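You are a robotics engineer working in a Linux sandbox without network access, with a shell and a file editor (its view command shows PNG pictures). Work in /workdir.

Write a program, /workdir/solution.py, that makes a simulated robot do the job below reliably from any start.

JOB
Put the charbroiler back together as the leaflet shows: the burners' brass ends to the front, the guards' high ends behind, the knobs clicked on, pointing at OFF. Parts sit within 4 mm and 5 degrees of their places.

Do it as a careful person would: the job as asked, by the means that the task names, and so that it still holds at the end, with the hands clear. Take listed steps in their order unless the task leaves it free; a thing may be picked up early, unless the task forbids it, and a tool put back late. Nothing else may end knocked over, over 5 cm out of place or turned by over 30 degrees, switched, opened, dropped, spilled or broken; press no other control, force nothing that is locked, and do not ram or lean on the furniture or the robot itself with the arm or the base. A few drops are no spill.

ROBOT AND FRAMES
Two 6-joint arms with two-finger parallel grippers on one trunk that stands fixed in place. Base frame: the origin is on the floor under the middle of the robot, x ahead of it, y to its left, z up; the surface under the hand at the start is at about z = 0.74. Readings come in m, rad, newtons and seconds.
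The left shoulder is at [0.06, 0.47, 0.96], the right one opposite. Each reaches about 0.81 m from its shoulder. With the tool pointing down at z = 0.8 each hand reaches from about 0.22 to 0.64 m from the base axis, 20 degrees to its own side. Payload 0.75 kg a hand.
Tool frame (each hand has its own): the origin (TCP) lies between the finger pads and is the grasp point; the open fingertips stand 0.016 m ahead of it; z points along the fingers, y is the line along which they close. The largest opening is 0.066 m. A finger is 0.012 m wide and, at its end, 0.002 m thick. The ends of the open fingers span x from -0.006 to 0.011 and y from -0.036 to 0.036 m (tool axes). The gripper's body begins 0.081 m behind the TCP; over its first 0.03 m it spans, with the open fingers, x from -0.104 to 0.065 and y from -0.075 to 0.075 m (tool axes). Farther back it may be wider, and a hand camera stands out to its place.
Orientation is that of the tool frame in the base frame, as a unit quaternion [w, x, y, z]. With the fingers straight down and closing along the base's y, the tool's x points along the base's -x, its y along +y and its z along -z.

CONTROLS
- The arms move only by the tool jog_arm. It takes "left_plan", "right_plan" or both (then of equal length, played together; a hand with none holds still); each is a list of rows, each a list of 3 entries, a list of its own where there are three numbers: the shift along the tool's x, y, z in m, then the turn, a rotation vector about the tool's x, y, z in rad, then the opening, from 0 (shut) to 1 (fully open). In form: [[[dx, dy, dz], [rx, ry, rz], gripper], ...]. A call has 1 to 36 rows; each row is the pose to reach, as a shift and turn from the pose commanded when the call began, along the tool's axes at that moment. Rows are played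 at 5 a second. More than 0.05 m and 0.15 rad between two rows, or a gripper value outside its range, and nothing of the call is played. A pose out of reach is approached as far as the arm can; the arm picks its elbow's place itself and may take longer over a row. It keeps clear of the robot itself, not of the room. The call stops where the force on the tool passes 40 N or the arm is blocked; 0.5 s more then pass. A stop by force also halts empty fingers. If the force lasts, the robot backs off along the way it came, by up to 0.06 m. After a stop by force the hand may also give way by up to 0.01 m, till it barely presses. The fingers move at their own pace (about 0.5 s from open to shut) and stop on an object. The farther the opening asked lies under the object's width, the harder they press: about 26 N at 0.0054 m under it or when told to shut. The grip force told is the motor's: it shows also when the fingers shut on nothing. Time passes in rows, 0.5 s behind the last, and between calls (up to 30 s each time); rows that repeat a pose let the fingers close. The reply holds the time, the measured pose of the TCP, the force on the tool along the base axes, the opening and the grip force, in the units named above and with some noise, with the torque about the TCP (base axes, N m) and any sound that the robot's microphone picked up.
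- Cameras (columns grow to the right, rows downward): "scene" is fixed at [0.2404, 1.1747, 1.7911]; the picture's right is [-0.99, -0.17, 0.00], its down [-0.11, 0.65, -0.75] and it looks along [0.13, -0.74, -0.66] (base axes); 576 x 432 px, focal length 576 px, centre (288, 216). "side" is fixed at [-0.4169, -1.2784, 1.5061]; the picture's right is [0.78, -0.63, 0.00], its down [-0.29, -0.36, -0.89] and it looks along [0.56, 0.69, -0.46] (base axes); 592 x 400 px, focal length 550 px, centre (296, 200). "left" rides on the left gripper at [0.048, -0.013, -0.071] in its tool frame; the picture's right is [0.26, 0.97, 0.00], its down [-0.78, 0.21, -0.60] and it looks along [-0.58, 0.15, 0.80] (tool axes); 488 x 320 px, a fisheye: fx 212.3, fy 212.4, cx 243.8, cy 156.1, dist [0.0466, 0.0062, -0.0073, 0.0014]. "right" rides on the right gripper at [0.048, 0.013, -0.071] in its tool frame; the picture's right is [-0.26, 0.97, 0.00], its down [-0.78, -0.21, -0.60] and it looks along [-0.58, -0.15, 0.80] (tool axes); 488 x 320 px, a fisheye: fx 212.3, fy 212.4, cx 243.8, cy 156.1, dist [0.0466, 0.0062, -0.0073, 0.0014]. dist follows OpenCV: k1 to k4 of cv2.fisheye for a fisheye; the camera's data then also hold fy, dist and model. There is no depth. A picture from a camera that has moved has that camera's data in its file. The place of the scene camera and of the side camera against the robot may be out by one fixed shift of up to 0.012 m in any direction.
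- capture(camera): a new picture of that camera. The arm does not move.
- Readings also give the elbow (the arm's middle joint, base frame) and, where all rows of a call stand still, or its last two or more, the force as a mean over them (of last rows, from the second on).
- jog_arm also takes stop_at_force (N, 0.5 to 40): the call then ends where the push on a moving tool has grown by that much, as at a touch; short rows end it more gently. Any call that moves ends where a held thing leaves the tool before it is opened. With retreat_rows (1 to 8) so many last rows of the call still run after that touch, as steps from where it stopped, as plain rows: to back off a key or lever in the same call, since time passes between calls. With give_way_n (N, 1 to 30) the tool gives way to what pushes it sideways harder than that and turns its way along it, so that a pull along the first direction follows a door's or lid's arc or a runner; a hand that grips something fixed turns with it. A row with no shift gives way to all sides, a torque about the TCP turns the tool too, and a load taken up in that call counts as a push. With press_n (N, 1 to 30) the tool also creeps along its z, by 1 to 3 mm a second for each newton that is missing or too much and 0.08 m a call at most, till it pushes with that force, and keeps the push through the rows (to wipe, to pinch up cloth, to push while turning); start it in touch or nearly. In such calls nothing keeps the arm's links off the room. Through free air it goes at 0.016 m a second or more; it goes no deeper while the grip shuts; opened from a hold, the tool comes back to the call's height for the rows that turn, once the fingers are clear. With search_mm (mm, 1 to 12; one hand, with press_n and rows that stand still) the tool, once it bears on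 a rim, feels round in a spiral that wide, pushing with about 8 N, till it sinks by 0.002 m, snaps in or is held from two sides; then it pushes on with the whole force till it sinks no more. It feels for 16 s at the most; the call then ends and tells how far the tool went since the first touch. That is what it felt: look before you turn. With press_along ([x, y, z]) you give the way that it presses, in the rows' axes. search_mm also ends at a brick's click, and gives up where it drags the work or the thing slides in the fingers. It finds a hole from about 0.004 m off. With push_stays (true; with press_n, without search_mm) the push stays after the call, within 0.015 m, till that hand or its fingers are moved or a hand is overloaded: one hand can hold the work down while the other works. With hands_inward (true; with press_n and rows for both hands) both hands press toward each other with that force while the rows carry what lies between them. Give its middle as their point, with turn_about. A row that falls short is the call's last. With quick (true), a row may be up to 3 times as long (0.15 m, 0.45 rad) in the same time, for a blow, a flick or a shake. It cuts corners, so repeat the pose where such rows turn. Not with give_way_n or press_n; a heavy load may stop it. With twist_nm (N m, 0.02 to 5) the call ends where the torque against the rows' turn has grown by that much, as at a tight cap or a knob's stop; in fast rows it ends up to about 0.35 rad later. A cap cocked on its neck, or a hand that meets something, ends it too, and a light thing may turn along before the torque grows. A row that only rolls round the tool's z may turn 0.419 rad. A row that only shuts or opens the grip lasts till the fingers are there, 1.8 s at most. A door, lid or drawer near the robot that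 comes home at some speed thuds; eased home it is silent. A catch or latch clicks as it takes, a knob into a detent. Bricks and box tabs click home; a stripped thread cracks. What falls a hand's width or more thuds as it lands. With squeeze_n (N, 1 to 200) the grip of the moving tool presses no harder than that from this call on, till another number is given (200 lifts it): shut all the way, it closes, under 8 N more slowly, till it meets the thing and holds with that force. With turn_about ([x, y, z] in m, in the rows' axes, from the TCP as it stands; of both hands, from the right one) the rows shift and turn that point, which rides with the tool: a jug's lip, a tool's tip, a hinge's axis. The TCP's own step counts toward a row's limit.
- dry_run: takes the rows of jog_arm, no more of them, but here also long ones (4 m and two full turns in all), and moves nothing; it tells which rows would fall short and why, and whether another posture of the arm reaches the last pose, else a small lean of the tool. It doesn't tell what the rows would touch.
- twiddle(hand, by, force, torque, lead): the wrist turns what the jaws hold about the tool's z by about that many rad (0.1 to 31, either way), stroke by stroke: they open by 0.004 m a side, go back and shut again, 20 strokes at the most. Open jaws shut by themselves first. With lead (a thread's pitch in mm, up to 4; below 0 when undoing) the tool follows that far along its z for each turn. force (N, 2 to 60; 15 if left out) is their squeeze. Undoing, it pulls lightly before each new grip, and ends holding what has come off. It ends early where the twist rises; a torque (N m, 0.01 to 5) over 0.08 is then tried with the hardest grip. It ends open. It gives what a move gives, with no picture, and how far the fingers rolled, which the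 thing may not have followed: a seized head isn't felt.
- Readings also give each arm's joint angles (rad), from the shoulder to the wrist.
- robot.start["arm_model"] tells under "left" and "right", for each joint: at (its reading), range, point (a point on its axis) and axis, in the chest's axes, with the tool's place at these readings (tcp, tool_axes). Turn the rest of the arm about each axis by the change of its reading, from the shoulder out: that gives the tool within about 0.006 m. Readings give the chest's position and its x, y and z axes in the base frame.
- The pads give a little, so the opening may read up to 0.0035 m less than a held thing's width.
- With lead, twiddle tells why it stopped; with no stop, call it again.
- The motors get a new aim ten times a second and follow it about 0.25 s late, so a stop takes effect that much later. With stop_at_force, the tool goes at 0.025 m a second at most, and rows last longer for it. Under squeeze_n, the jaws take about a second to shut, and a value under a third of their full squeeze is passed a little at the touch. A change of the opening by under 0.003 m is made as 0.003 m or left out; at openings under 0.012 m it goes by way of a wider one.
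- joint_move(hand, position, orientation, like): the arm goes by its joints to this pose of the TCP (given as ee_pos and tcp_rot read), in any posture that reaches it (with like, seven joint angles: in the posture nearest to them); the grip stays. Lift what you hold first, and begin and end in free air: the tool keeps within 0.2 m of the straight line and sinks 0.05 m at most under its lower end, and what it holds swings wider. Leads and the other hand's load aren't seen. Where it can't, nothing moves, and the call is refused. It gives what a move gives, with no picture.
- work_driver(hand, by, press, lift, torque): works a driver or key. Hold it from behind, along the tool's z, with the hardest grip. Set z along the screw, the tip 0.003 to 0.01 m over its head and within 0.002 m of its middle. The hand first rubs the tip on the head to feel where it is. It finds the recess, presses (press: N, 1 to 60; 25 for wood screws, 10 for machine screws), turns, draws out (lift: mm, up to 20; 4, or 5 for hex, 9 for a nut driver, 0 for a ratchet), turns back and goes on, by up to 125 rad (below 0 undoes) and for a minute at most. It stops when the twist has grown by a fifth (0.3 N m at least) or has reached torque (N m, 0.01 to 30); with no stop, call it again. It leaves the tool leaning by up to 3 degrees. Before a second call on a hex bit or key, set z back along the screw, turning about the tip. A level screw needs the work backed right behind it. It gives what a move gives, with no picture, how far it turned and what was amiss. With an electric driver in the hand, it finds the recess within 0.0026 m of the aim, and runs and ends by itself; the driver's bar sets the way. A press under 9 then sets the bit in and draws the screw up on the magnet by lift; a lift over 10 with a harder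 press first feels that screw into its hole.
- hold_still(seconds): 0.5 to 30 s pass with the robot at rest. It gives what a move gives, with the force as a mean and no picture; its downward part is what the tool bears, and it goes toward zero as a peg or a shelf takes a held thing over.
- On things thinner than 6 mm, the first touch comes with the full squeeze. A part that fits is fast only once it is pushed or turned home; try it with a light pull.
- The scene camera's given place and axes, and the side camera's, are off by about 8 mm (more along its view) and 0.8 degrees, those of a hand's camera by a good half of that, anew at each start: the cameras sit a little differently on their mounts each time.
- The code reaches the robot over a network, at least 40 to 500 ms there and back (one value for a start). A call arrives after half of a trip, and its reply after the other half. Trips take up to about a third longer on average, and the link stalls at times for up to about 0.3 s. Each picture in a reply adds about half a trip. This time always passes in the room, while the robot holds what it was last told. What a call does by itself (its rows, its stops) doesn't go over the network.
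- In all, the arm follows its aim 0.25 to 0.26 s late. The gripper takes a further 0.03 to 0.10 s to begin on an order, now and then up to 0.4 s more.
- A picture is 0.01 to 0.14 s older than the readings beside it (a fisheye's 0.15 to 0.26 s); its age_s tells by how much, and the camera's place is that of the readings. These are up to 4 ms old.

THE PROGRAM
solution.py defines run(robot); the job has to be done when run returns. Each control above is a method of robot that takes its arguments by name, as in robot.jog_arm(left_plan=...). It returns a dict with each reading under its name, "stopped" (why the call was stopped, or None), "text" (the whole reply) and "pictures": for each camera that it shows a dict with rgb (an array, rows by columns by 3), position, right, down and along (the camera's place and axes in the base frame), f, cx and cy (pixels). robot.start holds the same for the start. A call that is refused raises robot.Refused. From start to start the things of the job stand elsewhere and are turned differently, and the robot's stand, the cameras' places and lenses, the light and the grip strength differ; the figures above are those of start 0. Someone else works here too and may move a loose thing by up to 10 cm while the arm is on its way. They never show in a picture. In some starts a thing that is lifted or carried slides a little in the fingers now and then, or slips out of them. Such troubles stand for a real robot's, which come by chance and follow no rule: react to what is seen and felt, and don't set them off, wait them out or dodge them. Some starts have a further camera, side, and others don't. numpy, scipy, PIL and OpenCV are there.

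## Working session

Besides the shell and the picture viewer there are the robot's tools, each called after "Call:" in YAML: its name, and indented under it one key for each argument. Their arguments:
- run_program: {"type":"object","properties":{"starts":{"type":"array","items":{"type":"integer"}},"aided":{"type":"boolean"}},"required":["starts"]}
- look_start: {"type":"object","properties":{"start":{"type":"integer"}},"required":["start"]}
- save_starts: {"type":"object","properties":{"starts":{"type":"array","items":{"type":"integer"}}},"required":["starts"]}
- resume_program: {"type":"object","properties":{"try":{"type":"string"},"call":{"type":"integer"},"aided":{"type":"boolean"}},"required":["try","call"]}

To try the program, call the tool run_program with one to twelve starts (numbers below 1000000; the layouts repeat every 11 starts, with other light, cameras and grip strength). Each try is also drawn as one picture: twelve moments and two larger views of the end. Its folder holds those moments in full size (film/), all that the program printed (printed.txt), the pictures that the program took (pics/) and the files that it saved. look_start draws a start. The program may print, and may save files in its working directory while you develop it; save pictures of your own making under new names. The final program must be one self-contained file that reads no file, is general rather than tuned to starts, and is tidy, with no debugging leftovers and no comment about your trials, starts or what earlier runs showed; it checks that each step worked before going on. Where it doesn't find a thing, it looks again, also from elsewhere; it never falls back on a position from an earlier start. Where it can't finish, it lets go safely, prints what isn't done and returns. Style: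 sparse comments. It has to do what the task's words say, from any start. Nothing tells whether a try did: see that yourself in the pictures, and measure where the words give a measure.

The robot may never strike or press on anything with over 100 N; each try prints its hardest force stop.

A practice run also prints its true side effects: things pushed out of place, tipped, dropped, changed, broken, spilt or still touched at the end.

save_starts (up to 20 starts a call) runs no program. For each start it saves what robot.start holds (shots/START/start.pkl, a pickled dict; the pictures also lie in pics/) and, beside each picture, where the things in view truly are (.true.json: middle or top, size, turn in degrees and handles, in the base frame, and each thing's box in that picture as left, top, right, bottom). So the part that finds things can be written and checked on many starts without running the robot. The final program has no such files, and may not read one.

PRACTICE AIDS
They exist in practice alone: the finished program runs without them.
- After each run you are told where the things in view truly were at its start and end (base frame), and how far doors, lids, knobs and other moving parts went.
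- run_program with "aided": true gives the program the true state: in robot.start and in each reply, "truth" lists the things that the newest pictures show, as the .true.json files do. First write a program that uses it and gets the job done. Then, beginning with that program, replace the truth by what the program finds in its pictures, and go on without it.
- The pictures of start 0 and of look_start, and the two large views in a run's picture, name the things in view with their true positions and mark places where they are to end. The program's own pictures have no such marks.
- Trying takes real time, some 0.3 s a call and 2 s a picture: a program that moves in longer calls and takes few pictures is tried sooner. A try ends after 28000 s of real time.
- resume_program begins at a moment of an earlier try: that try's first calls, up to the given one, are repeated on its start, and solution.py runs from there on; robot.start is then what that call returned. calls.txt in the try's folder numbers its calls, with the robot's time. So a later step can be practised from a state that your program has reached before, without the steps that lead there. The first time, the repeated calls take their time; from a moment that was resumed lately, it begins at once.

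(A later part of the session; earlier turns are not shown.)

```bash
cd /workdir && cat src/g_plan*
```

```text
# ---------------------------------------------------------------- planning

def strain(q):
    """How awkward postures are: stretched out, or near a joint's limit."""
    near = np.maximum(1 - np.minimum(q - LOWEST, HIGHEST - q) / (0.3, 0.2, 0.3, 0.3, 0.45, 0.3), 0)
    stretched = np.maximum(ELBOW_SET + 0.95 - q[..., 2], 0) / 0.4
    return np.where(allowed(q, -0.06), 2 * (near ** 2).sum(-1) + 3 * stretched ** 2, np.inf)


def rolled(angle, height):
    return frame(height * UP) @ frame(R=rx(angle)) @ frame(-height * UP)


class Stance:
    """One way to have a part at a spot: by which arm and grasp, how wide the fingers open there
    and how far above it the hand moves freely."""

    def __init__(self, spot, pose, arm, grasp, width):
        self.spot, self.pose, self.arm, self.grasp, self.width = spot, pose, arm, grasp, width
        self.opening = self.hover = None
        self.leeway = [0, 0]

    def find_leeway(self, bench):
        """How far the hand has room and strength to pitch its load either way."""
        arm = self.arm
        for k, side in enumerate(SIDES):
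            for pitch in side * np.array([1, 2, 3, 4.5, 6]) * DEG:
                q = arm.joints(self.pose @ frame(2 * MM * UP, ry(pitch)) @ self.grasp)
                feasible = allowed(q, 0.04) and (arm.can_lift(q) or abs(pitch) < 2.5 * DEG)
                if not feasible or bench.room(arm, q, self.width, arm.part, reach=MM) < -MM:
                    break
                self.leeway[k] = pitch

    def eased(self, pose):
        """The given pose of the load, but for any swing that the hand cannot undo."""
        pitch = untwist(inv(self.pose) @ pose @ inv(self.grasp @ self.arm.held))[4]
        return pose @ frame(R=ry(np.clip(pitch, *self.leeway) - pitch))

    def approach(self, kind, height):
        """The part's pose on its way down to here."""
        berth = self.spot.axes @ kind.berths[self.spot.seat] if self.spot.seat is not None and height > 26 * MM else 0
        return shifted(self.pose, height * UP + berth)

    def rate(self, bench, part, slack):
        """Works out opening and hover, and tells how risky the stance is. With slack the hand may graze things."""
        arm, tool, seated = self.arm, self.pose @ self.grasp, self.spot.seat is not None
        postures = arm.joints(np.array([shifted(tool, h * MM * way_out(tool)) for h in (0, 12, 30)]))
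        if not allowed(postures).all():
            return np.inf
        margin = 0.5 * MM - slack
        for gap in np.array([2.5, 3.5, 5] if part.kind is GRATE else [2.5, 3.5, 5, 7]) * MM:
            opening, room = min(self.width + 2 * gap, FULL_OPENING), gap
            for k, q in enumerate(postures):
                room = min(room, bench.room(arm, q, opening, part, reach=room) + (2.5 * MM if k == 0 else 0))
                if room <= margin:
                    break
            if room <= margin:
                break
            margin, self.opening = room, opening
        if self.opening is None:
            return np.inf
        raised = self.pose[2, 3] - self.spot.pose[2, 3]
        need = 6 * MM if seated else bench.gap(carry(self.pose, part.kind.points) + 12 * MM * UP, part, 8 * MM) - 2 * MM
        for hover in (part.kind.gates[0] + 14 * MM - raised if seated else 50 * MM) + np.arange(7) * 12 * MM:
            q = arm.joints(self.approach(part.kind, hover) @ self.grasp)
            if allowed(q) and bench.room(arm, q, self.opening, part, inv(self.grasp), 7 * MM) > need - slack:
                self.hover = hover
                return (max(4 * MM - margin, 0) / (2 * MM)) ** 2
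        return np.inf


class Spot:
    """A place where a part may rest, with the cost of each way to lie there, arm and grasp."""

    def __init__(self, bench, weight, pose, ways, grasps, widths, seat=None):
        self.arms, self.pose, self.grasps, self.widths, self.seat = bench.arms, pose, grasps, widths, seat
        self.poses, self.axes = np.array([pose @ T for T, _ in ways]), bench.body[:3, :3]
        tools = self.poses[:, None] @ grasps
        own = np.array([np.broadcast_to(cost, len(grasps)) for _, cost in ways])
        own = np.where(self.blocked(bench.body, tools), np.inf, own)
        postures = np.stack([arm.joints(tools) for arm in self.arms], 1)
        self.cost = strain(postures) + own[:, None]
        self.least = self.cost.min(0)
        self.postures = np.take_along_axis(postures, self.cost.argmin(0)[None, ..., None], 0)[0]
        self.weak = effort(self.postures, weight) > np.array([[arm.stall - 0.002] for arm in self.arms])
        self.stances = {}

    def leg(self, onward):
        """Costs of carrying the part on from here. An arm too weak to lift it can only reach farther out,
        and has little height for turning it round."""
        change = onward.postures - self.postures
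        rise = np.maximum(-change[..., 1], 0)
        stuck = (rise > 0.07) | (self.pose[2, 3] < TABLE + 0.02)
        toil = np.where(stuck, np.inf, 1 + (rise / 0.025) ** 2 + 5 * (np.abs(change[..., 5]) > 2.8))
        return self.least + onward.least + np.where(self.weak, toil, 0)

    @staticmethod
    def blocked(body, tools):
        """A quick test for a hand in the robot's stand or in a side of the firebox."""
        corners = np.c_[HAND_CORNERS, np.ones(len(HAND_CORNERS))].T
        x, y, z = np.moveaxis((tools @ corners)[..., :3, :], -2, 0)
        stand = (x < STAND[0] + 10 * MM) & (np.abs(y) < STAND[1]) & (z < STAND[2] + 10 * MM)
        x, y, z = np.moveaxis((inv(body) @ tools @ corners)[..., :3, :], -2, 0) / MM
        wall = (np.abs(x) < 135) & (np.abs(y) > INNER - 2) & (np.abs(y) < OUTER + 2) & (z < WALL_TOP + 2)
        return (stand | wall).any(-1)

    def stance(self, bench, part, slack, arm, grasp):
        """The best stance for an arm and grasp, or None if checking it has changed its cost."""
        key = self.cost[:, arm, grasp].argmin(), arm, grasp
        if key not in self.stances:
            self.stances[key] = Stance(self, self.poses[key[0]], self.arms[arm], self.grasps[grasp], self.widths[grasp])
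            risk = self.stances[key].rate(bench, part, slack)
            if risk:
                self.cost[key] += risk
                self.least[arm, grasp] = self.cost[:, arm, grasp].min()
                return None
        return self.stances[key]


class Plan:
    """The cheapest way to bring a part to one of the given seats, directly or by way of a resting place.
    Without seats, the cheapest way to set it down."""
    RELAY, LIMIT = 2.5, 25

    def __init__(self, bench, part, seats, slack=0.0):
        self.bench, self.part = bench, part
        kind, arms = part.kind, bench.arms
        holder = next((arm for arm in arms if arm.part is part), None)
        grasps, widths, costs = kind.grasps, kind.widths, kind.grasp_costs
        if holder:
            grasps, widths = np.array([inv(holder.held), *grasps]), np.r_[holder.width, widths]
            costs = np.r_[0, costs]
        shunned = {False: np.zeros((len(arms), len(grasps))), True: np.zeros((len(arms), len(grasps)))}
        for arm, grasp, seating in part.spoilt:
            alike = norm((grasps - grasp)[:, :3] / (0.5, 0.5, 0.5, 20 * MM), axis=(1, 2)) < 1
            for key in shunned if seating is None else [seating]:
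                shunned[key][arms.index(arm)] += 3 * alike
        spot = lambda pose, ways, seat=None: Spot(bench, kind.weight, pose, ways, grasps, widths, seat)
        touch = carry(kind.grasps[len(kind.grasps) // 2], FINGERTIP)[2] + 4 * MM
        start = spot(part.pose, [(rolled(t, touch), self.tilt_cost(t, widths)) for t in kind.tilts])
        if holder:
            start.least[:] = np.inf
            start.least[arms.index(holder), 0] = 0
            start.postures[:], start.weak[:] = holder.q, not holder.can_lift(holder.q)
        ends = [spot(bench.body @ kind.seats[k], self.ways_in(), k) for k in seats]
        relays = [spot(pose, [(np.eye(4), self.RELAY / 2 + cost)]) for pose, cost in self.shelves()]
        if holder and part.home is not None:
            relays.append(spot(part.home, [(np.eye(4), self.RELAY)]))
        routes = [(start, end) for end in ends or relays] + [(start, relay, end) for relay in relays for end in ends]
        self.cost, self.steps = np.inf, []
        queue = [(0, k) for k in range(len(routes))]
        while queue:
            spots = routes[queue[0][1]]
            legs = [a.leg(b) + costs + shunned[b.seat is not None] for a, b in zip(spots, spots[1:])]
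            cost = sum(leg.min() for leg in legs)
            if cost > self.LIMIT + 6 * slack / MM:
                heapq.heappop(queue)
            elif cost > queue[0][0]:
                heapq.heapreplace(queue, (cost, queue[0][1]))
            else:
                choices = [np.unravel_index(leg.argmin(), leg.shape) for leg in legs]
                wanted = [(s, c) for k, c in enumerate(choices) for s in spots[k:k + 2]][bool(holder):]
                if all(s.stance(bench, part, slack, *c) for s, c in wanted[::-1]):
                    self.cost, self.steps = cost, [s.stance(bench, part, slack, *c) for s, c in wanted]
                    break

    @staticmethod
    def tilt_cost(tilt, widths):
        return np.where(widths * abs(tilt) > 13 * MM, np.inf, (tilt * (widths + 40 * MM) / (11 * MM)) ** 2)

    def ways_in(self):
        kind, ways = self.part.kind, []
        for turn, (roll, shift, height) in itertools.product(kind.turns, kind.askew):
            T = frame((0, shift, 0), rx(roll)) @ turn
            cost = (roll / (9 * DEG)) ** 2 + (height / (10 * MM)) ** 2 + (height > 7 * MM)
            ways.append((shifted(T, (height - carry(T, kind.shape.corners)[:, 2].min()) * UP), cost))
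        return ways

    def shelves(self):
        kind = self.part.kind
        places = both_ways((50,) if kind is KNOB else (0, 35, 70))
        for y, yaw in itertools.product(places, range(0, 360, 90) if kind is KNOB else (90, 270)):
            pose = self.bench.body @ flat(kind.shelf, y * MM, yaw * DEG, LEDGE * MM)
            if self.bench.gap(carry(pose, kind.points) + 4 * MM * UP, self.part, 4 * MM) > 2 * MM:
                yield pose, (y / 70) ** 2 / 2


class Rake:
    """A way to draw a part that lies too far off or too near. Lengthwise it is gripped, if the hand reaches so far.
    Sideways the fingertips are set behind an edge of it: open ones keep it straight, shut ones reach farther."""
    OPEN = [(56 * MM, 0, offset) for offset in (0, -15, 15)]
    SHUT = [(0, yaw, offset) for offset in (0, -40, 40, -80, 80) for yaw in (0, -20, 20)]

    def __init__(self, bench, part):
        self.bench, self.part = bench, part
        self.arm = min(bench.arms, key=lambda arm: norm(arm.shoulder - part.pose[:3, 3]))
        self.points = part.points() + 2 * MM * UP
        self.spare = bench.gap(self.points, part, 14 * MM) - MM
        if self.across(np.zeros(3)):
            return
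        for length in sorted(both_ways(range(3, 37, 3)), key=abs):
            way = [part.pose[:3, 0] * 0.01 * k * np.sign(length) for k in range(abs(length) + 1)]
            near = self.awkward(way[-1]) < min(0.02, self.awkward(0) - 0.01)
            if all(map(self.free, way)) and (near or self.across(way[-1])) and self.tow(way):
                return
        self.tools = []

    def places(self, way):
        return [shifted(self.part.pose, step) for step in way[:-1:3] + way[-1:]]

    def tow(self, way):
        kind, places = self.part.kind, self.places(way)
        holds, opening = kind.tows, min(kind.tow_width + 14 * MM, FULL_OPENING)
        levers = (holds @ PADS)[:, 0, 3] * (0.3 + abs(unit(way[-1] - way[0]) @ self.part.pose[:3, 1]))
        costs = np.mean([strain(self.arm.joints(place @ holds)) for place in places], 0)
        costs += 3 * (1 + holds[:, 2, 2]) + (levers / 0.04) ** 2
        order = np.argsort(costs + (2 + 8 * self.part.balks) * holds[:, 2, 1] ** 2)
        for k in order[costs[order] < 7][:200]:
            tools = np.array(places) @ holds[k]
            rooms = (self.bench.room(self.arm, q, opening, self.part, reach=3 * MM) for q in self.arm.joints(tools))
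            if all(room > 2.5 * MM for room in rooms):
                # Slanted fingers ride up on the part unless they bear down a little.
                tools[1:, 2, 3] -= 6 * MM * abs(holds[k, 2, 1])
                self.tools, self.shift, self.opening, self.gripping = list(tools), way[-1], opening, True
                return True
        return False

    def free(self, shift):
        return self.bench.gap(self.points + shift, self.part, 14 * MM) > self.spare

    def awkward(self, shift):
        place = self.part.pose[:3, 3] + shift
        easy = 0.42 if self.part.kind is GRATE else 0.55
        return max(norm((place - self.arm.shoulder)[:2]) - easy, 0) + max(0.31 - place[0], 0)

    def across(self, start):
        ways = []
        for side, slant in itertools.product(SIDES, both_ways((0, 15, 30))):
            step, way = self.part.pose[:3, :3] @ rz(slant * DEG) @ (0, side * 0.01, 0), [start]
            while self.awkward(way[-1] + step) < self.awkward(way[-1]) and self.free(way[-1] + step):
                way.append(way[-1] + step)
            if self.awkward(way[-1]) < min(0.06, self.awkward(0) - 0.01):
                ways.append((self.awkward(way[-1]) + abs(slant) / 3000, side, way))
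        ways.sort(key=lambda w: w[0])
        hooking = self.part.kind is RADIANT
        return (any(self.tow(way[:count]) for count in ((40,) if hooking else (40, 22, 15, 9)) for _, _, way in ways)
                or hooking and any(self.choose(way, side, self.OPEN) for _, side, way in ways)
                or hooking and any(self.choose(way[:6], side, self.SHUT) for _, side, way in ways))

    def choose(self, way, side, styles):
        places = self.places(way)
        for opening, yaw, offset in styles:
            hooks = [frame((offset * MM, 0, 0)) @ self.hooks(side, opening, yaw + turn) for turn in (90, 270)]
            self.tools = min((self.follow(places, poses, opening) for poses in hooks), key=lambda f: f[0])[1]
            if self.tools:
                self.shift, self.opening, self.gripping = way[-1], opening, False
                return True
        return False

    def hooks(self, side, opening, yaw):
        """Tool poses with the fingertips just behind the part, one for each lean."""
        shape, fingers, poses = self.part.kind.shape, np.vstack(fingers_at(opening, FINGER_EDGES)), []
        for lean in range(-45, 46, 3):
            R = rz(yaw * DEG) @ ry(lean * DEG) @ DOWN
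            x, y, z = R @ fingers[fingers[:, 2] > 14.5 * MM].T
            pose = frame((-x.mean(), -side * (shape.high[1] + 3.5 * MM + (y * side).max()), 5 * MM - z.min()), R)
            if shape.distance(carry(pose, np.vstack([*fingers_at(opening), PALM_POINTS]))).min() > -4 * MM:
                poses.append(pose)
        return np.array(poses)

    def follow(self, places, hooks, opening):
        total, tools = 0, []
        for place in places:
            postures = self.arm.joints(place @ hooks)
            costs = strain(postures) + 40 * (1 + hooks[:, 2, 2])
            clear = (k for k in np.argsort(costs) if costs[k] < np.inf
                     and self.bench.room(self.arm, postures[k], opening, self.part, reach=4 * MM) > 2.5 * MM)
            k = next(clear, None)
            if k is None:
                return np.inf, []
            total, tools = total + costs[k], tools + [place @ hooks[k]]
        return total, tools


def find_route(bench, arm, goal, margin=20 * MM):
    """Joint angles that take the hand and its load to the goal, up and over what is in the way."""
    room = lambda q, reach: bench.room(arm, q, arm.opening, arm.part, arm.held, reach)
    stop = lambda q: (q, arm.tool(q)[:3, 3], room(q, margin) - 1.5 * MM)

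    def free(a, b, widening=0.15):
        length = arm.stride(a[0], b[0])
        if b[0][1] < a[0][1] - 0.004 and not (arm.can_lift(a[0]) and arm.can_lift(b[0])):
            return False
        spans = [(0, length)]
        for low, high in spans:
            middle = (low + high) / 2
            q = a[0] + (b[0] - a[0]) * middle / max(length, MM)
            place = arm.tool(q)[:3, 3]
            need = min(margin, *(least + widening * norm(place - p) for _, p, least in (a, b)))
            spare = room(q, need + 30 * MM) - need
            if spare < 0:
                return False
            step = max(spare, 5 * MM)
            spans += [span for span in ((low, middle - step), (middle + step, high)) if span[0] < span[1]]
        return True

    def ladder(q, climbing):
        rungs = [stop(q)]
        for _ in range(8):
            last, tool = rungs[-1][0], shifted(arm.tool(rungs[-1][0]), 30 * MM * UP)
            wrist = tool[:3, 3] - HAND * tool[:3, 2] - arm.shoulder
            q = arm.joints(shifted(tool, -unit(wrist) * max(norm(wrist) - 0.585, 0)))
            if (q[1] < last[1]) == climbing and not (arm.can_lift(last) and arm.can_lift(q)):
                q = with_shoulder(last, last[1], 30 * MM)
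            rung = stop(q)
            if not allowed(q, 0.1) or not 0.01 < np.abs(q - last).max() < 1 or rung[2] < min(rungs[0][2], 4 * MM):
                break
            if not (free(rungs[-1], rung, 0) if climbing else free(rung, rungs[-1], 0)):
                break
            rungs.append(rung)
        return rungs

    def drawn_in(q):
        return stop(np.r_[q[0], 0.1, 1.4, q[3:]])

    if goal[1] < arm.q[1] and not arm.can_lift(arm.q):
        goal = with_shoulder(goal, arm.q[1], 0)
    if free(stop(arm.q), stop(goal)):
        return [goal]
    out, back = ladder(arm.q, True), ladder(goal, False)
    pairs = sorted(itertools.product(range(len(out)), range(len(back))), key=sum)
    for shares in ((), (0.5,), (0, 1)):
        for i, j in pairs:
            hubs = [drawn_in(out[i][0] + (back[j][0] - out[i][0]) * share) for share in shares]
            stops = [out[i], *hubs, back[j]]
            if all(hub[2] > 0.8 * margin for hub in hubs) and all(map(free, stops, stops[1:])):
                # Stopping twice at a corner keeps the arm from cutting it.
                return [q for q, _, _ in out[1:i + 1] + stops[i == 0:] + back[:j + 1][::-1]]
    if margin > 10 * MM:
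        return find_route(bench, arm, goal, margin / 2)
    rng = np.random.default_rng(int(1e4 * norm(arm.q)))
    for _ in range(400):
        i, j = rng.integers(len(out)), rng.integers(len(back))
        shares = np.clip(rng.uniform(-0.5, 1.5, 6), 0, 1)
        hub = stop(out[i][0] + (back[j][0] - out[i][0]) * shares + rng.normal(0, (0.2, 0, 0.1, 0, 0.15, 0)))
        if allowed(hub[0]) and hub[2] > 0.8 * margin and free(out[i], hub) and free(hub, back[j]):
            return [q for q, _, _ in out[1:i + 1] + [hub, hub] + back[:j + 1][::-1]]
    raise Halted(f'the {arm.hand} arm has no clear way')


def viewpoints(bench, arm, part):
    """Postures near the present one, first those from which the camera would place a part's ends best."""
    tool, shape, rated = arm.tool(), part.kind.shape, []
    pic = Picture(bench.robot.start['pictures'][arm.hand])
    bench.hide_fingers(pic, arm)
    axes = rz(yaw_of(tool))
    ends = np.vstack([adjoint(frame(-end))[:3] for end in part.kind.ends(np.eye(4))])
    for away, aside, up, tip in itertools.product((0, 60, 120), (0, -70, 70), (0, 50), (0, -15, 15)):
        q = arm.joints(shifted(tool, axes @ (away, aside, up) * MM) @ frame(R=ry(tip * DEG)))
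        if allowed(q, -0.05) and bench.room(arm, q, arm.opening) > 12 * MM:
            into = inv(arm.camera(q))
            edges = Edges(pic, shape, into @ part.pose, [(BODY, into @ bench.body)], spacing=8)
            if len(edges) > 15:
                info = edges.J.T @ (edges.J * edges.weights(0, np.full(len(edges), 0.3), 1)[:, None])
                doubt = np.trace(ends @ np.linalg.inv(info + np.linalg.inv(spread(5, 3))) @ ends.T) ** 0.5
                rated.append((doubt / MM + 0.1 * strain(q) + arm.stride(arm.q, q), q))
    chosen = []
    for _, q in sorted(rated, key=lambda r: r[0]):
        if all(norm(arm.camera(q)[:3, 3] - arm.camera(other)[:3, 3]) > 55 * MM for other in chosen):
            chosen.append(q)
    return chosen or [arm.q]


def side_view(bench, arm, part):
    """A posture, to the arm's own side of a part, from which its camera sees the part's whole length."""
    target, choices = carry(part.pose, (part.kind.shape.low + part.kind.shape.high) / 2), []
    for yaw, lean, distance in itertools.product((-90, -75, -60), (43, 33), (0.35, 0.41)):
        turn = rz(yaw * arm.side * DEG)
        R = turn @ ry(-lean * DEG) @ DOWN
        camera = target + distance * turn @ ry(-(lean + 12) * DEG) @ UP
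        q = arm.joints(frame(camera - R @ arm.mount[:3, 3], R))
        if allowed(q) and bench.room(arm, q, arm.opening) > 20 * MM:
            choices.append((strain(q) + (yaw + 90) / 30 + (43 - lean) / 10 + 10 * distance, q))
    return min(choices, key=lambda choice: choice[0], default=(0, arm.q))[1]
```

```bash
cd /workdir && cat src/e_arm*
```

```text
# ---------------------------------------------------------------- the arms

UPPER_ARM, ELBOW_SET, FOREARM, HAND = 0.3059, 0.196, 0.3, 0.1997
LOWEST = np.array([-2.0, -1.1, ELBOW_SET + 0.3, -2.8, 0.26, -2.85])
HIGHEST = np.array([2.0, 1.265, 2.8, 2.8, 2.05, 2.85])
FAST, SLOW = 32 * MM, 5 * MM
CAMERA_MOUNT = {'left': frame((0.048, -0.0128, -0.071), rot((-0.5433, -0.4199, 1.2654))),
                'right': frame((0.048, 0.0128, -0.0702), rot((-0.4481, -0.5832, 1.7606)))}


def chain(q):
    """Tool pose from the shoulder, the elbow and wrist, and the tool's twist per joint."""
    turned = rz(q[0])
    fore = turned @ ry(q[1] + q[2])
    rolled = fore @ rz(q[3])
    R = rolled @ ry(q[4]) @ rz(q[5])
    elbow = turned @ ry(q[1] + ELBOW_SET)[:, 2] * UPPER_ARM
    wrist = elbow + fore[:, 2] * FOREARM
    axes = np.array([(0, 0, 1), turned[:, 1], turned[:, 1], fore[:, 2], rolled[:, 1], R[:, 2]])
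    return frame(wrist + R[:, 2] * HAND, R), np.array([elbow, wrist]), axes


def jacobian(q):
    T, (elbow, wrist), axes = chain(q)
    levers = T[:3, 3] - np.array([0 * elbow, 0 * elbow, elbow, wrist, wrist, wrist])
    return np.c_[np.cross(axes, levers) @ T[:3, :3], axes @ T[:3, :3]].T


def unchain(T):
    """Joint angles for tool poses from the shoulder; beyond reach the elbow comes out straight."""
    x, y, z = np.moveaxis(T[..., :3, 3] - T[..., :3, 2] * HAND, -1, 0)
    pan, r = np.arctan2(y, x), np.hypot(x, y)
    bend = np.arccos(np.clip((r * r + z * z - UPPER_ARM ** 2 - FOREARM ** 2) / (2 * UPPER_ARM * FOREARM), -1, 1))
    lift = np.arctan2(r, z) - np.arctan2(FOREARM * np.sin(bend), UPPER_ARM + FOREARM * np.cos(bend))
    c, s, cf, sf = np.cos(pan), np.sin(pan), np.cos(lift + bend), np.sin(lift + bend)
    rows = np.array([[c * cf, s * cf, -sf], [-s, c, 0 * c], [c * sf, s * sf, cf]])
    W = np.moveaxis(rows, (0, 1), (-2, -1)) @ T[..., :3, :3]
    return np.stack([pan, lift - ELBOW_SET, bend + ELBOW_SET, np.arctan2(W[..., 1, 2], W[..., 0, 2]),
                     np.arccos(np.clip(W[..., 2, 2], -1, 1)), np.arctan2(W[..., 2, 1], -W[..., 2, 0])], -1)


def allowed(q, slack=0.0):
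    return ((q > LOWEST - slack) & (q < HIGHEST + slack)).all(-1)


def way_out(tool):
    """The steepest way that keeps the fingers on their own sides of a part."""
    return unit(UP - tool[:3, 1] * tool[2, 1])


def effort(q, weight):
    """How far the shoulder must trail its command in order to rise with a load."""
    fore = q[..., 1] + q[..., 2]
    wrist = UPPER_ARM * np.sin(q[..., 1] + ELBOW_SET) + FOREARM * np.sin(fore)
    hand = HAND * (np.sin(fore) * np.cos(q[..., 4]) + np.cos(fore) * np.cos(q[..., 3]) * np.sin(q[..., 4]))
    return 0.0428 + 0.09 * (wrist - 0.45) + 0.0091 * weight * (wrist + hand)


def with_shoulder(q, angle, height):
    """The posture with the shoulder at a given angle, the wrist at a height above its own and the hand's bearing kept."""
    T, (_, wrist), _ = chain(q)
    drop = wrist[2] + height - UPPER_ARM * np.cos(angle + ELBOW_SET)
    elbow = max(np.arccos(np.clip(drop / FOREARM, -1, 1)) - angle, LOWEST[2] - 0.05)
    wrist = chain(np.r_[q[0], angle, elbow, q[3:]])[1][1]
    return unchain(frame(wrist + HAND * T[:3, 2], T[:3, :3]))


class Play:
    """How far the joints rest from their command: sag, and friction against the last motion."""
    JERK = np.array([1.2, 2, 2.7, 3, 3, 3]) * 1e-3

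    def __init__(self):
        self.values = 1e-3 * np.array([[0, 0, 0, 2.3, 0, 0], [23, 60, 6.6, 19.4, 29, 2.5], [5, 0, 4, 7, 0, 1],
                                       [0, 0, 20, 3, 0, 0], [0, 0, 20, 4, 0, 0], [0, 0, 0, 3, 0, 0]])
        doubt = 1e-3 * np.array([[2, 3, 0, 1, 2, 0], [6, 15, 1, 3, 8, 0.7], [8, 15, 3, 2, 4, 2],
                                 [3, 3, 15, 1, 1, 0], [6, 6, 15, 1, 1, 0], [3, 3, 0, 1, 1, 0]])
        self.cov = np.array([np.diag(d ** 2) for d in doubt])
        self.side, self.weight = np.zeros(6), 0.0

    def terms(self, q, side):
        far = UPPER_ARM * np.sin(q[1] + ELBOW_SET) + FOREARM * np.sin(q[1] + q[2]) - 0.45
        load = -self.weight * chain(q)[0][2, :3] @ jacobian(q)[:3]
        return np.c_[np.ones(6), np.full(6, far), load, -side, -side * far, -side * np.abs(load)]

    def offset(self, q, side):
        return (self.terms(q, side) * self.values).sum(1)

    def unsettle(self, milliradians):
        """Lets the sag drift, and the friction a little."""
        self.cov[:, 0, 0] += np.square(1e-3 * np.asarray(milliradians))
        self.cov[:, 3, 3] += np.square(0.25e-3 * np.asarray(milliradians))

    def learn(self, q, command, sliding):
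        h = self.terms(q, self.side)
        gain = np.einsum('jab,jb->ja', self.cov, h) * sliding[:, None]
        stretched = np.array([0, 1, 2, 0, 1, 0]) * 1.2e-3 / max(q[2] - ELBOW_SET, 0.2)
        total = (gain * h).sum(1) + (0.8 * self.JERK) ** 2 + stretched ** 2
        self.values += gain * ((q - command - (h * self.values).sum(1)) / total)[:, None]
        self.cov -= gain[:, :, None] * gain[:, None] / total[:, None, None]


class Halted(Exception):
    """A step did not go as planned."""


class Lost(Halted):
    """A part is not where it was thought to be."""

    def __init__(self, part, how):
        super().__init__(f'a {part.kind.name} {how}')
        self.part = part


class Arm:
    """One arm. q holds joint readings; tool and camera give where these truly put the hand."""
    DOUBT = np.r_[25 * MM, 25 * MM, 5 * MM, np.array([0.4, 0.4, 2, 0.8, 0.8, 2.5, 2.5, 2.5]) * DEG,
                  np.full(3, 1.2 * MM), np.full(3, 0.2 * DEG)]
    SCATTER = spread(0.6, 0.17)
    SUBSETS = np.array(list(itertools.product((False, True), repeat=6)))

    def __init__(self, robot, hand):
        self.robot, self.hand = robot, hand
        self.side = 1 if hand == 'left' else -1
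        self.shoulder = np.array([0.06, 0.47 * self.side, 0.96])
        self.mount = CAMERA_MOUNT[hand]
        self.forget()
        self.play, self.stall = Play(), 0.071
        self.hold(None)
        self.read(robot.start)
        self.grip = 1.0
        self.command, self.adrift = self.reading, True

    def read(self, reply):
        value = lambda name: np.array(reply[f'{self.hand}_{name}'], float)
        turn = Rotation.from_quat(np.roll(value('tcp_rot'), -1)).as_matrix()
        self.reading, self.angles = frame(value('ee_pos') - self.shoulder, turn), value('joint angles')
        q = self.angles[[0, 1, 3, 4, 5, 6]] * (-self.side, 1, 1, -self.side, 1, -self.side)
        J, miss = jacobian(q)[:3], (inv(chain(q)[0]) @ self.reading)[:3, 3]
        self.q = q + J.T @ np.linalg.solve(J @ J.T + 0.1 * np.eye(3), miss)
        self.opening = float(value('gripper_width'))
        if self.part:
            self.part.pose = self.tool() @ self.held

    # where the hand truly is

    def forget(self):
        self.errors, self.cov, self.sights = np.zeros(17), np.diag(self.DOUBT ** 2), []
        self.local = np.zeros(6)

    def base(self, errors):
        return frame(self.shoulder + errors[:3], rot((errors[3], errors[4], 0)))

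    def modelled(self, q, errors):
        return self.base(errors) @ chain(q + errors[5:11])[0] @ self.mount @ twist(errors[11:])

    def slopes(self, q, errors):
        camera = self.modelled(q, errors)
        from_base = adjoint(inv(camera) @ self.base(errors))[:, :5]
        return np.c_[from_base, adjoint(inv(self.mount)) @ jacobian(q + errors[5:11]), np.eye(6)]

    def camera(self, q=None):
        return self.modelled(self.q if q is None else q, self.errors) @ twist(self.local)

    def tool(self, q=None):
        return self.camera(q) @ inv(self.mount)

    def joints(self, tools):
        end = self.mount @ twist(self.errors[11:]) @ twist(self.local) @ inv(self.mount)
        return unchain(inv(self.base(self.errors)) @ tools @ inv(end)) - self.errors[5:11]

    def forearm(self, q):
        elbow, wrist = carry(self.base(self.errors), chain(q + self.errors[5:11])[1])
        return np.linspace(elbow, wrist, 9)

    def camera_cov(self):
        H = self.slopes(self.q, self.errors)
        return H @ self.cov @ H.T + self.SCATTER

    def calibrate(self, camera, info):
        """Takes in where a picture of the body has shown the camera to be."""
        noise = np.linalg.inv(info + np.linalg.inv(spread(100, 30)))
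        self.sights.append((self.q, camera, np.linalg.inv(noise + self.SCATTER)))
        for _ in range(3 if len(self.sights) < 4 else 1):
            H, g = np.diag(self.DOUBT ** -2), -self.errors / self.DOUBT ** 2
            for q, seen, weight in self.sights:
                miss, J = untwist(inv(self.modelled(q, self.errors)) @ seen), self.slopes(q, self.errors)
                trust = 1 / (1 + miss @ weight @ miss / 25) if len(self.sights) > 3 else 1
                H, g = H + trust * J.T @ weight @ J, g + trust * J.T @ weight @ miss
            self.cov = np.linalg.inv(H)
            self.errors = self.errors + self.cov @ g
        self.local = 0.8 * self.SCATTER @ weight @ untwist(inv(self.modelled(self.q, self.errors)) @ camera)

    def hold(self, part, held=None, width=None):
        self.part, self.held, self.taken, self.width, self.load_support = part, held, held, width, 0.6
        self.play.weight = part.kind.weight if part else 0.0
        self.play.unsettle([0, 3, 3, 1, 2, 0])

    def wrenched(self):
        """Whether something turns the load so hard that it pries the fingers apart."""
        return self.opening > self.width + 2.5 * MM

    # moving

    def can_lift(self, q):
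        """Far out, the shoulder can hold and lower a heavy part but not raise it."""
        return effort(q, self.play.weight) < self.stall

    def rest_command(self):
        self.play.side = np.zeros(6)
        return chain(np.clip(self.q - self.play.offset(self.q, self.play.side), LOWEST, HIGHEST))[0]

    def anchor(self):
        """In free air, makes the commanded pose known again."""
        if self.adrift:
            goal = self.rest_command()
            turn = np.roll(Rotation.from_matrix(goal[:3, :3]).as_quat(), 1)
            try:
                reply = self.robot.joint_move(hand=self.hand, position=(goal[:3, 3] + self.shoulder).tolist(),
                                              orientation=turn.tolist(), like=self.angles.tolist())
            except self.robot.Refused:
                return
            self.read(reply)
            self.command, self.adrift = goal, bool(reply['stopped'])
            self.play.unsettle([3, 8, 8, 3, 3, 3])

    def send(self, poses, **options):
        steps = [untwist(inv(self.command) @ T).tolist() for T in poses]
        reply = self.robot.jog_arm(**{self.hand + '_plan': [[s[:3], s[3:], self.grip] for s in steps]}, **options)
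        self.command = poses[-1]
        self.read(reply)
        short = any(words in reply['text'] for words in ('out of reach', "robot's body", 'short by'))
        if reply['stopped'] or short or options:
            self.command, self.adrift = self.rest_command(), True
            self.play.unsettle([5, 15, 10, 5, 5, 5])
        if self.part and ('left the tool' in str(reply['stopped']) or self.opening < max(self.width - 6 * MM, MM)):
            raise Lost(self.part, 'slipped out of the fingers')
        if short or reply['stopped'] and not options:
            raise Halted(f'the {self.hand} arm ' + ('met something' if reply['stopped'] else 'fell short'))
        return reply

    def set_fingers(self, opening):
        self.grip = float(np.clip(opening / FULL_OPENING, 0, 1))
        self.send([self.command] * 3)

    @staticmethod
    def stride(a, b):
        """Length of a move, with turns counted as the way of a point 0.31 m out."""
        twists = np.array([jacobian(q) @ (b - a) for q in (a, (a + b) / 2, b)])
        return max(norm(twists[:, :3], axis=1).max(), 0.31 * norm(twists[:, 3:], axis=1).max(), 0.2 * np.abs(b - a).max())

    def move(self, path, pace=FAST, touching=False):
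        """Takes the joints through the given angles. A joint that is to rest gets a command in the middle of its play."""
        play, rows, travel = self.play, [], 0.0
        last, q = unchain(self.command), self.q
        for goal in path:
            start, step, side = q, goal - q, np.sign(goal - q)
            eased = last + 0.8 * (play.offset(q, play.side) - play.offset(q, 0 * side))
            pace_here = pace if min(q[2], goal[2]) > ELBOW_SET + 0.6 else min(pace, FAST / 2)
            parts = int(np.ceil(self.stride(q, goal) / pace_here - 0.1)) or 1
            for share in np.arange(0 if pace < FAST and (side != play.side)[:3].any() else 1, parts + 1) / parts:
                q = start + step * share
                command = np.where(side == 0, eased, q - play.offset(q, side))
                command[2] = max(command[2], ELBOW_SET + 0.2)
                count = int(self.stride(last, command) / (40 * MM if pace == FAST else 8 * MM)) + 1
                rows += [chain(last + (command - last) * k / count)[0] for k in range(1, count + 1)]
                last = command
            play.side, travel = side, travel + norm(step)
        play.unsettle(np.array([0.6, 1.5, 1.5, 0.8, 1.2, 0.7]) * (0.7 + 2.5 * min(travel, 1.5)))
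        self.local = self.local * np.exp(-travel ** 2)
        rows.append(rows[-1])
        for first in range(0, len(rows), 36):
            self.send(rows[first:first + 36])
        if self.part and side[1] < 0 and self.q[1] - q[1] > 0.012 and self.q[1] - last[1] > 0.082:
            self.stall = min(self.stall, effort(self.q, play.weight) - 0.002)
        elif pace < FAST:
            done = (self.q - start) * side
            play.learn(self.q, last, done > np.maximum(0.7 * np.abs(step), 2e-3) if touching else (side != 0) & (done > -2e-3))

    def heave(self):
        """Tries the shoulder alone where it may be too weak to rise; a rise of the whole arm would then end in a dip."""
        if self.part and self.can_lift(self.q) and effort(self.q, self.play.weight) > self.stall - 0.008:
            self.move([self.q - (0, 0.035, 0, 0, 0, 0)], SLOW)
            if not self.can_lift(self.q):
                raise Halted(f'the {self.hand} arm cannot lift a {self.part.kind.name} here')

    def rise(self, height, tool=None):
        """Takes the hand up from a pose, as steeply as it can reach."""
        tool = self.tool() if tool is None else tool
        ways = (unit((1 - share) * way_out(tool) - share * tool[:3, 2]) for share in (0, 0.25, 0.5, 0.75, 1))
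        goals = (shifted(tool, height * way) for way in ways)
        self.creep(next((goal for goal in goals if allowed(self.joints(goal), 0.05)), tool), touching=True)

    def trimmed(self, goal, point, upright):
        """Joint angles toward a tool pose; a joint stays put where moving it would do more harm than good."""
        wanted = self.joints(goal)
        if not allowed(wanted, 0.08):
            raise Halted(f'the {self.hand} arm cannot reach')
        step = wanted - self.q
        A = np.array([1, 1, upright, 0.04, 0.04, 0.1])[:, None] * adjoint(inv(frame(point)) @ goal) @ jacobian(wanted)
        best, least, strong = self.q, np.inf, self.can_lift(self.q)
        for moving in self.SUBSETS:
            B = A[:, moving]
            change = np.zeros(6)
            change[moving] = step[moving] + np.linalg.solve(B.T @ B + 4e-4 * np.eye(moving.sum()), B.T @ A @ (step * ~moving))
            jerk = self.play.JERK * np.where(change * self.play.side > 0, 0.8, 1.0) * moving
            cost = norm(A @ (change - step)) ** 2 + norm(A * jerk) ** 2 + 4e-4 * norm(change - step) ** 2
            if cost < least and (strong or change[1] >= 0):
                best, least = self.q + change, cost
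        return best

    def creep(self, goal, point=None, upright=1.0, tolerance=np.inf, touching=False):
        """A short exact move that brings a point of the hand or its load to where the goal has it."""
        point = goal[:3, 3] if point is None else point
        for _ in range(4):
            q = self.trimmed(goal, point, upright)
            if (q == self.q).all():
                return
            self.move([q], SLOW, touching)
            miss = untwist(inv(frame(point)) @ self.tool() @ inv(goal) @ frame(point))
            if norm(miss * (1, 1, upright / 2, 0.02, 0.02, 0.1)) < tolerance:
                return
```

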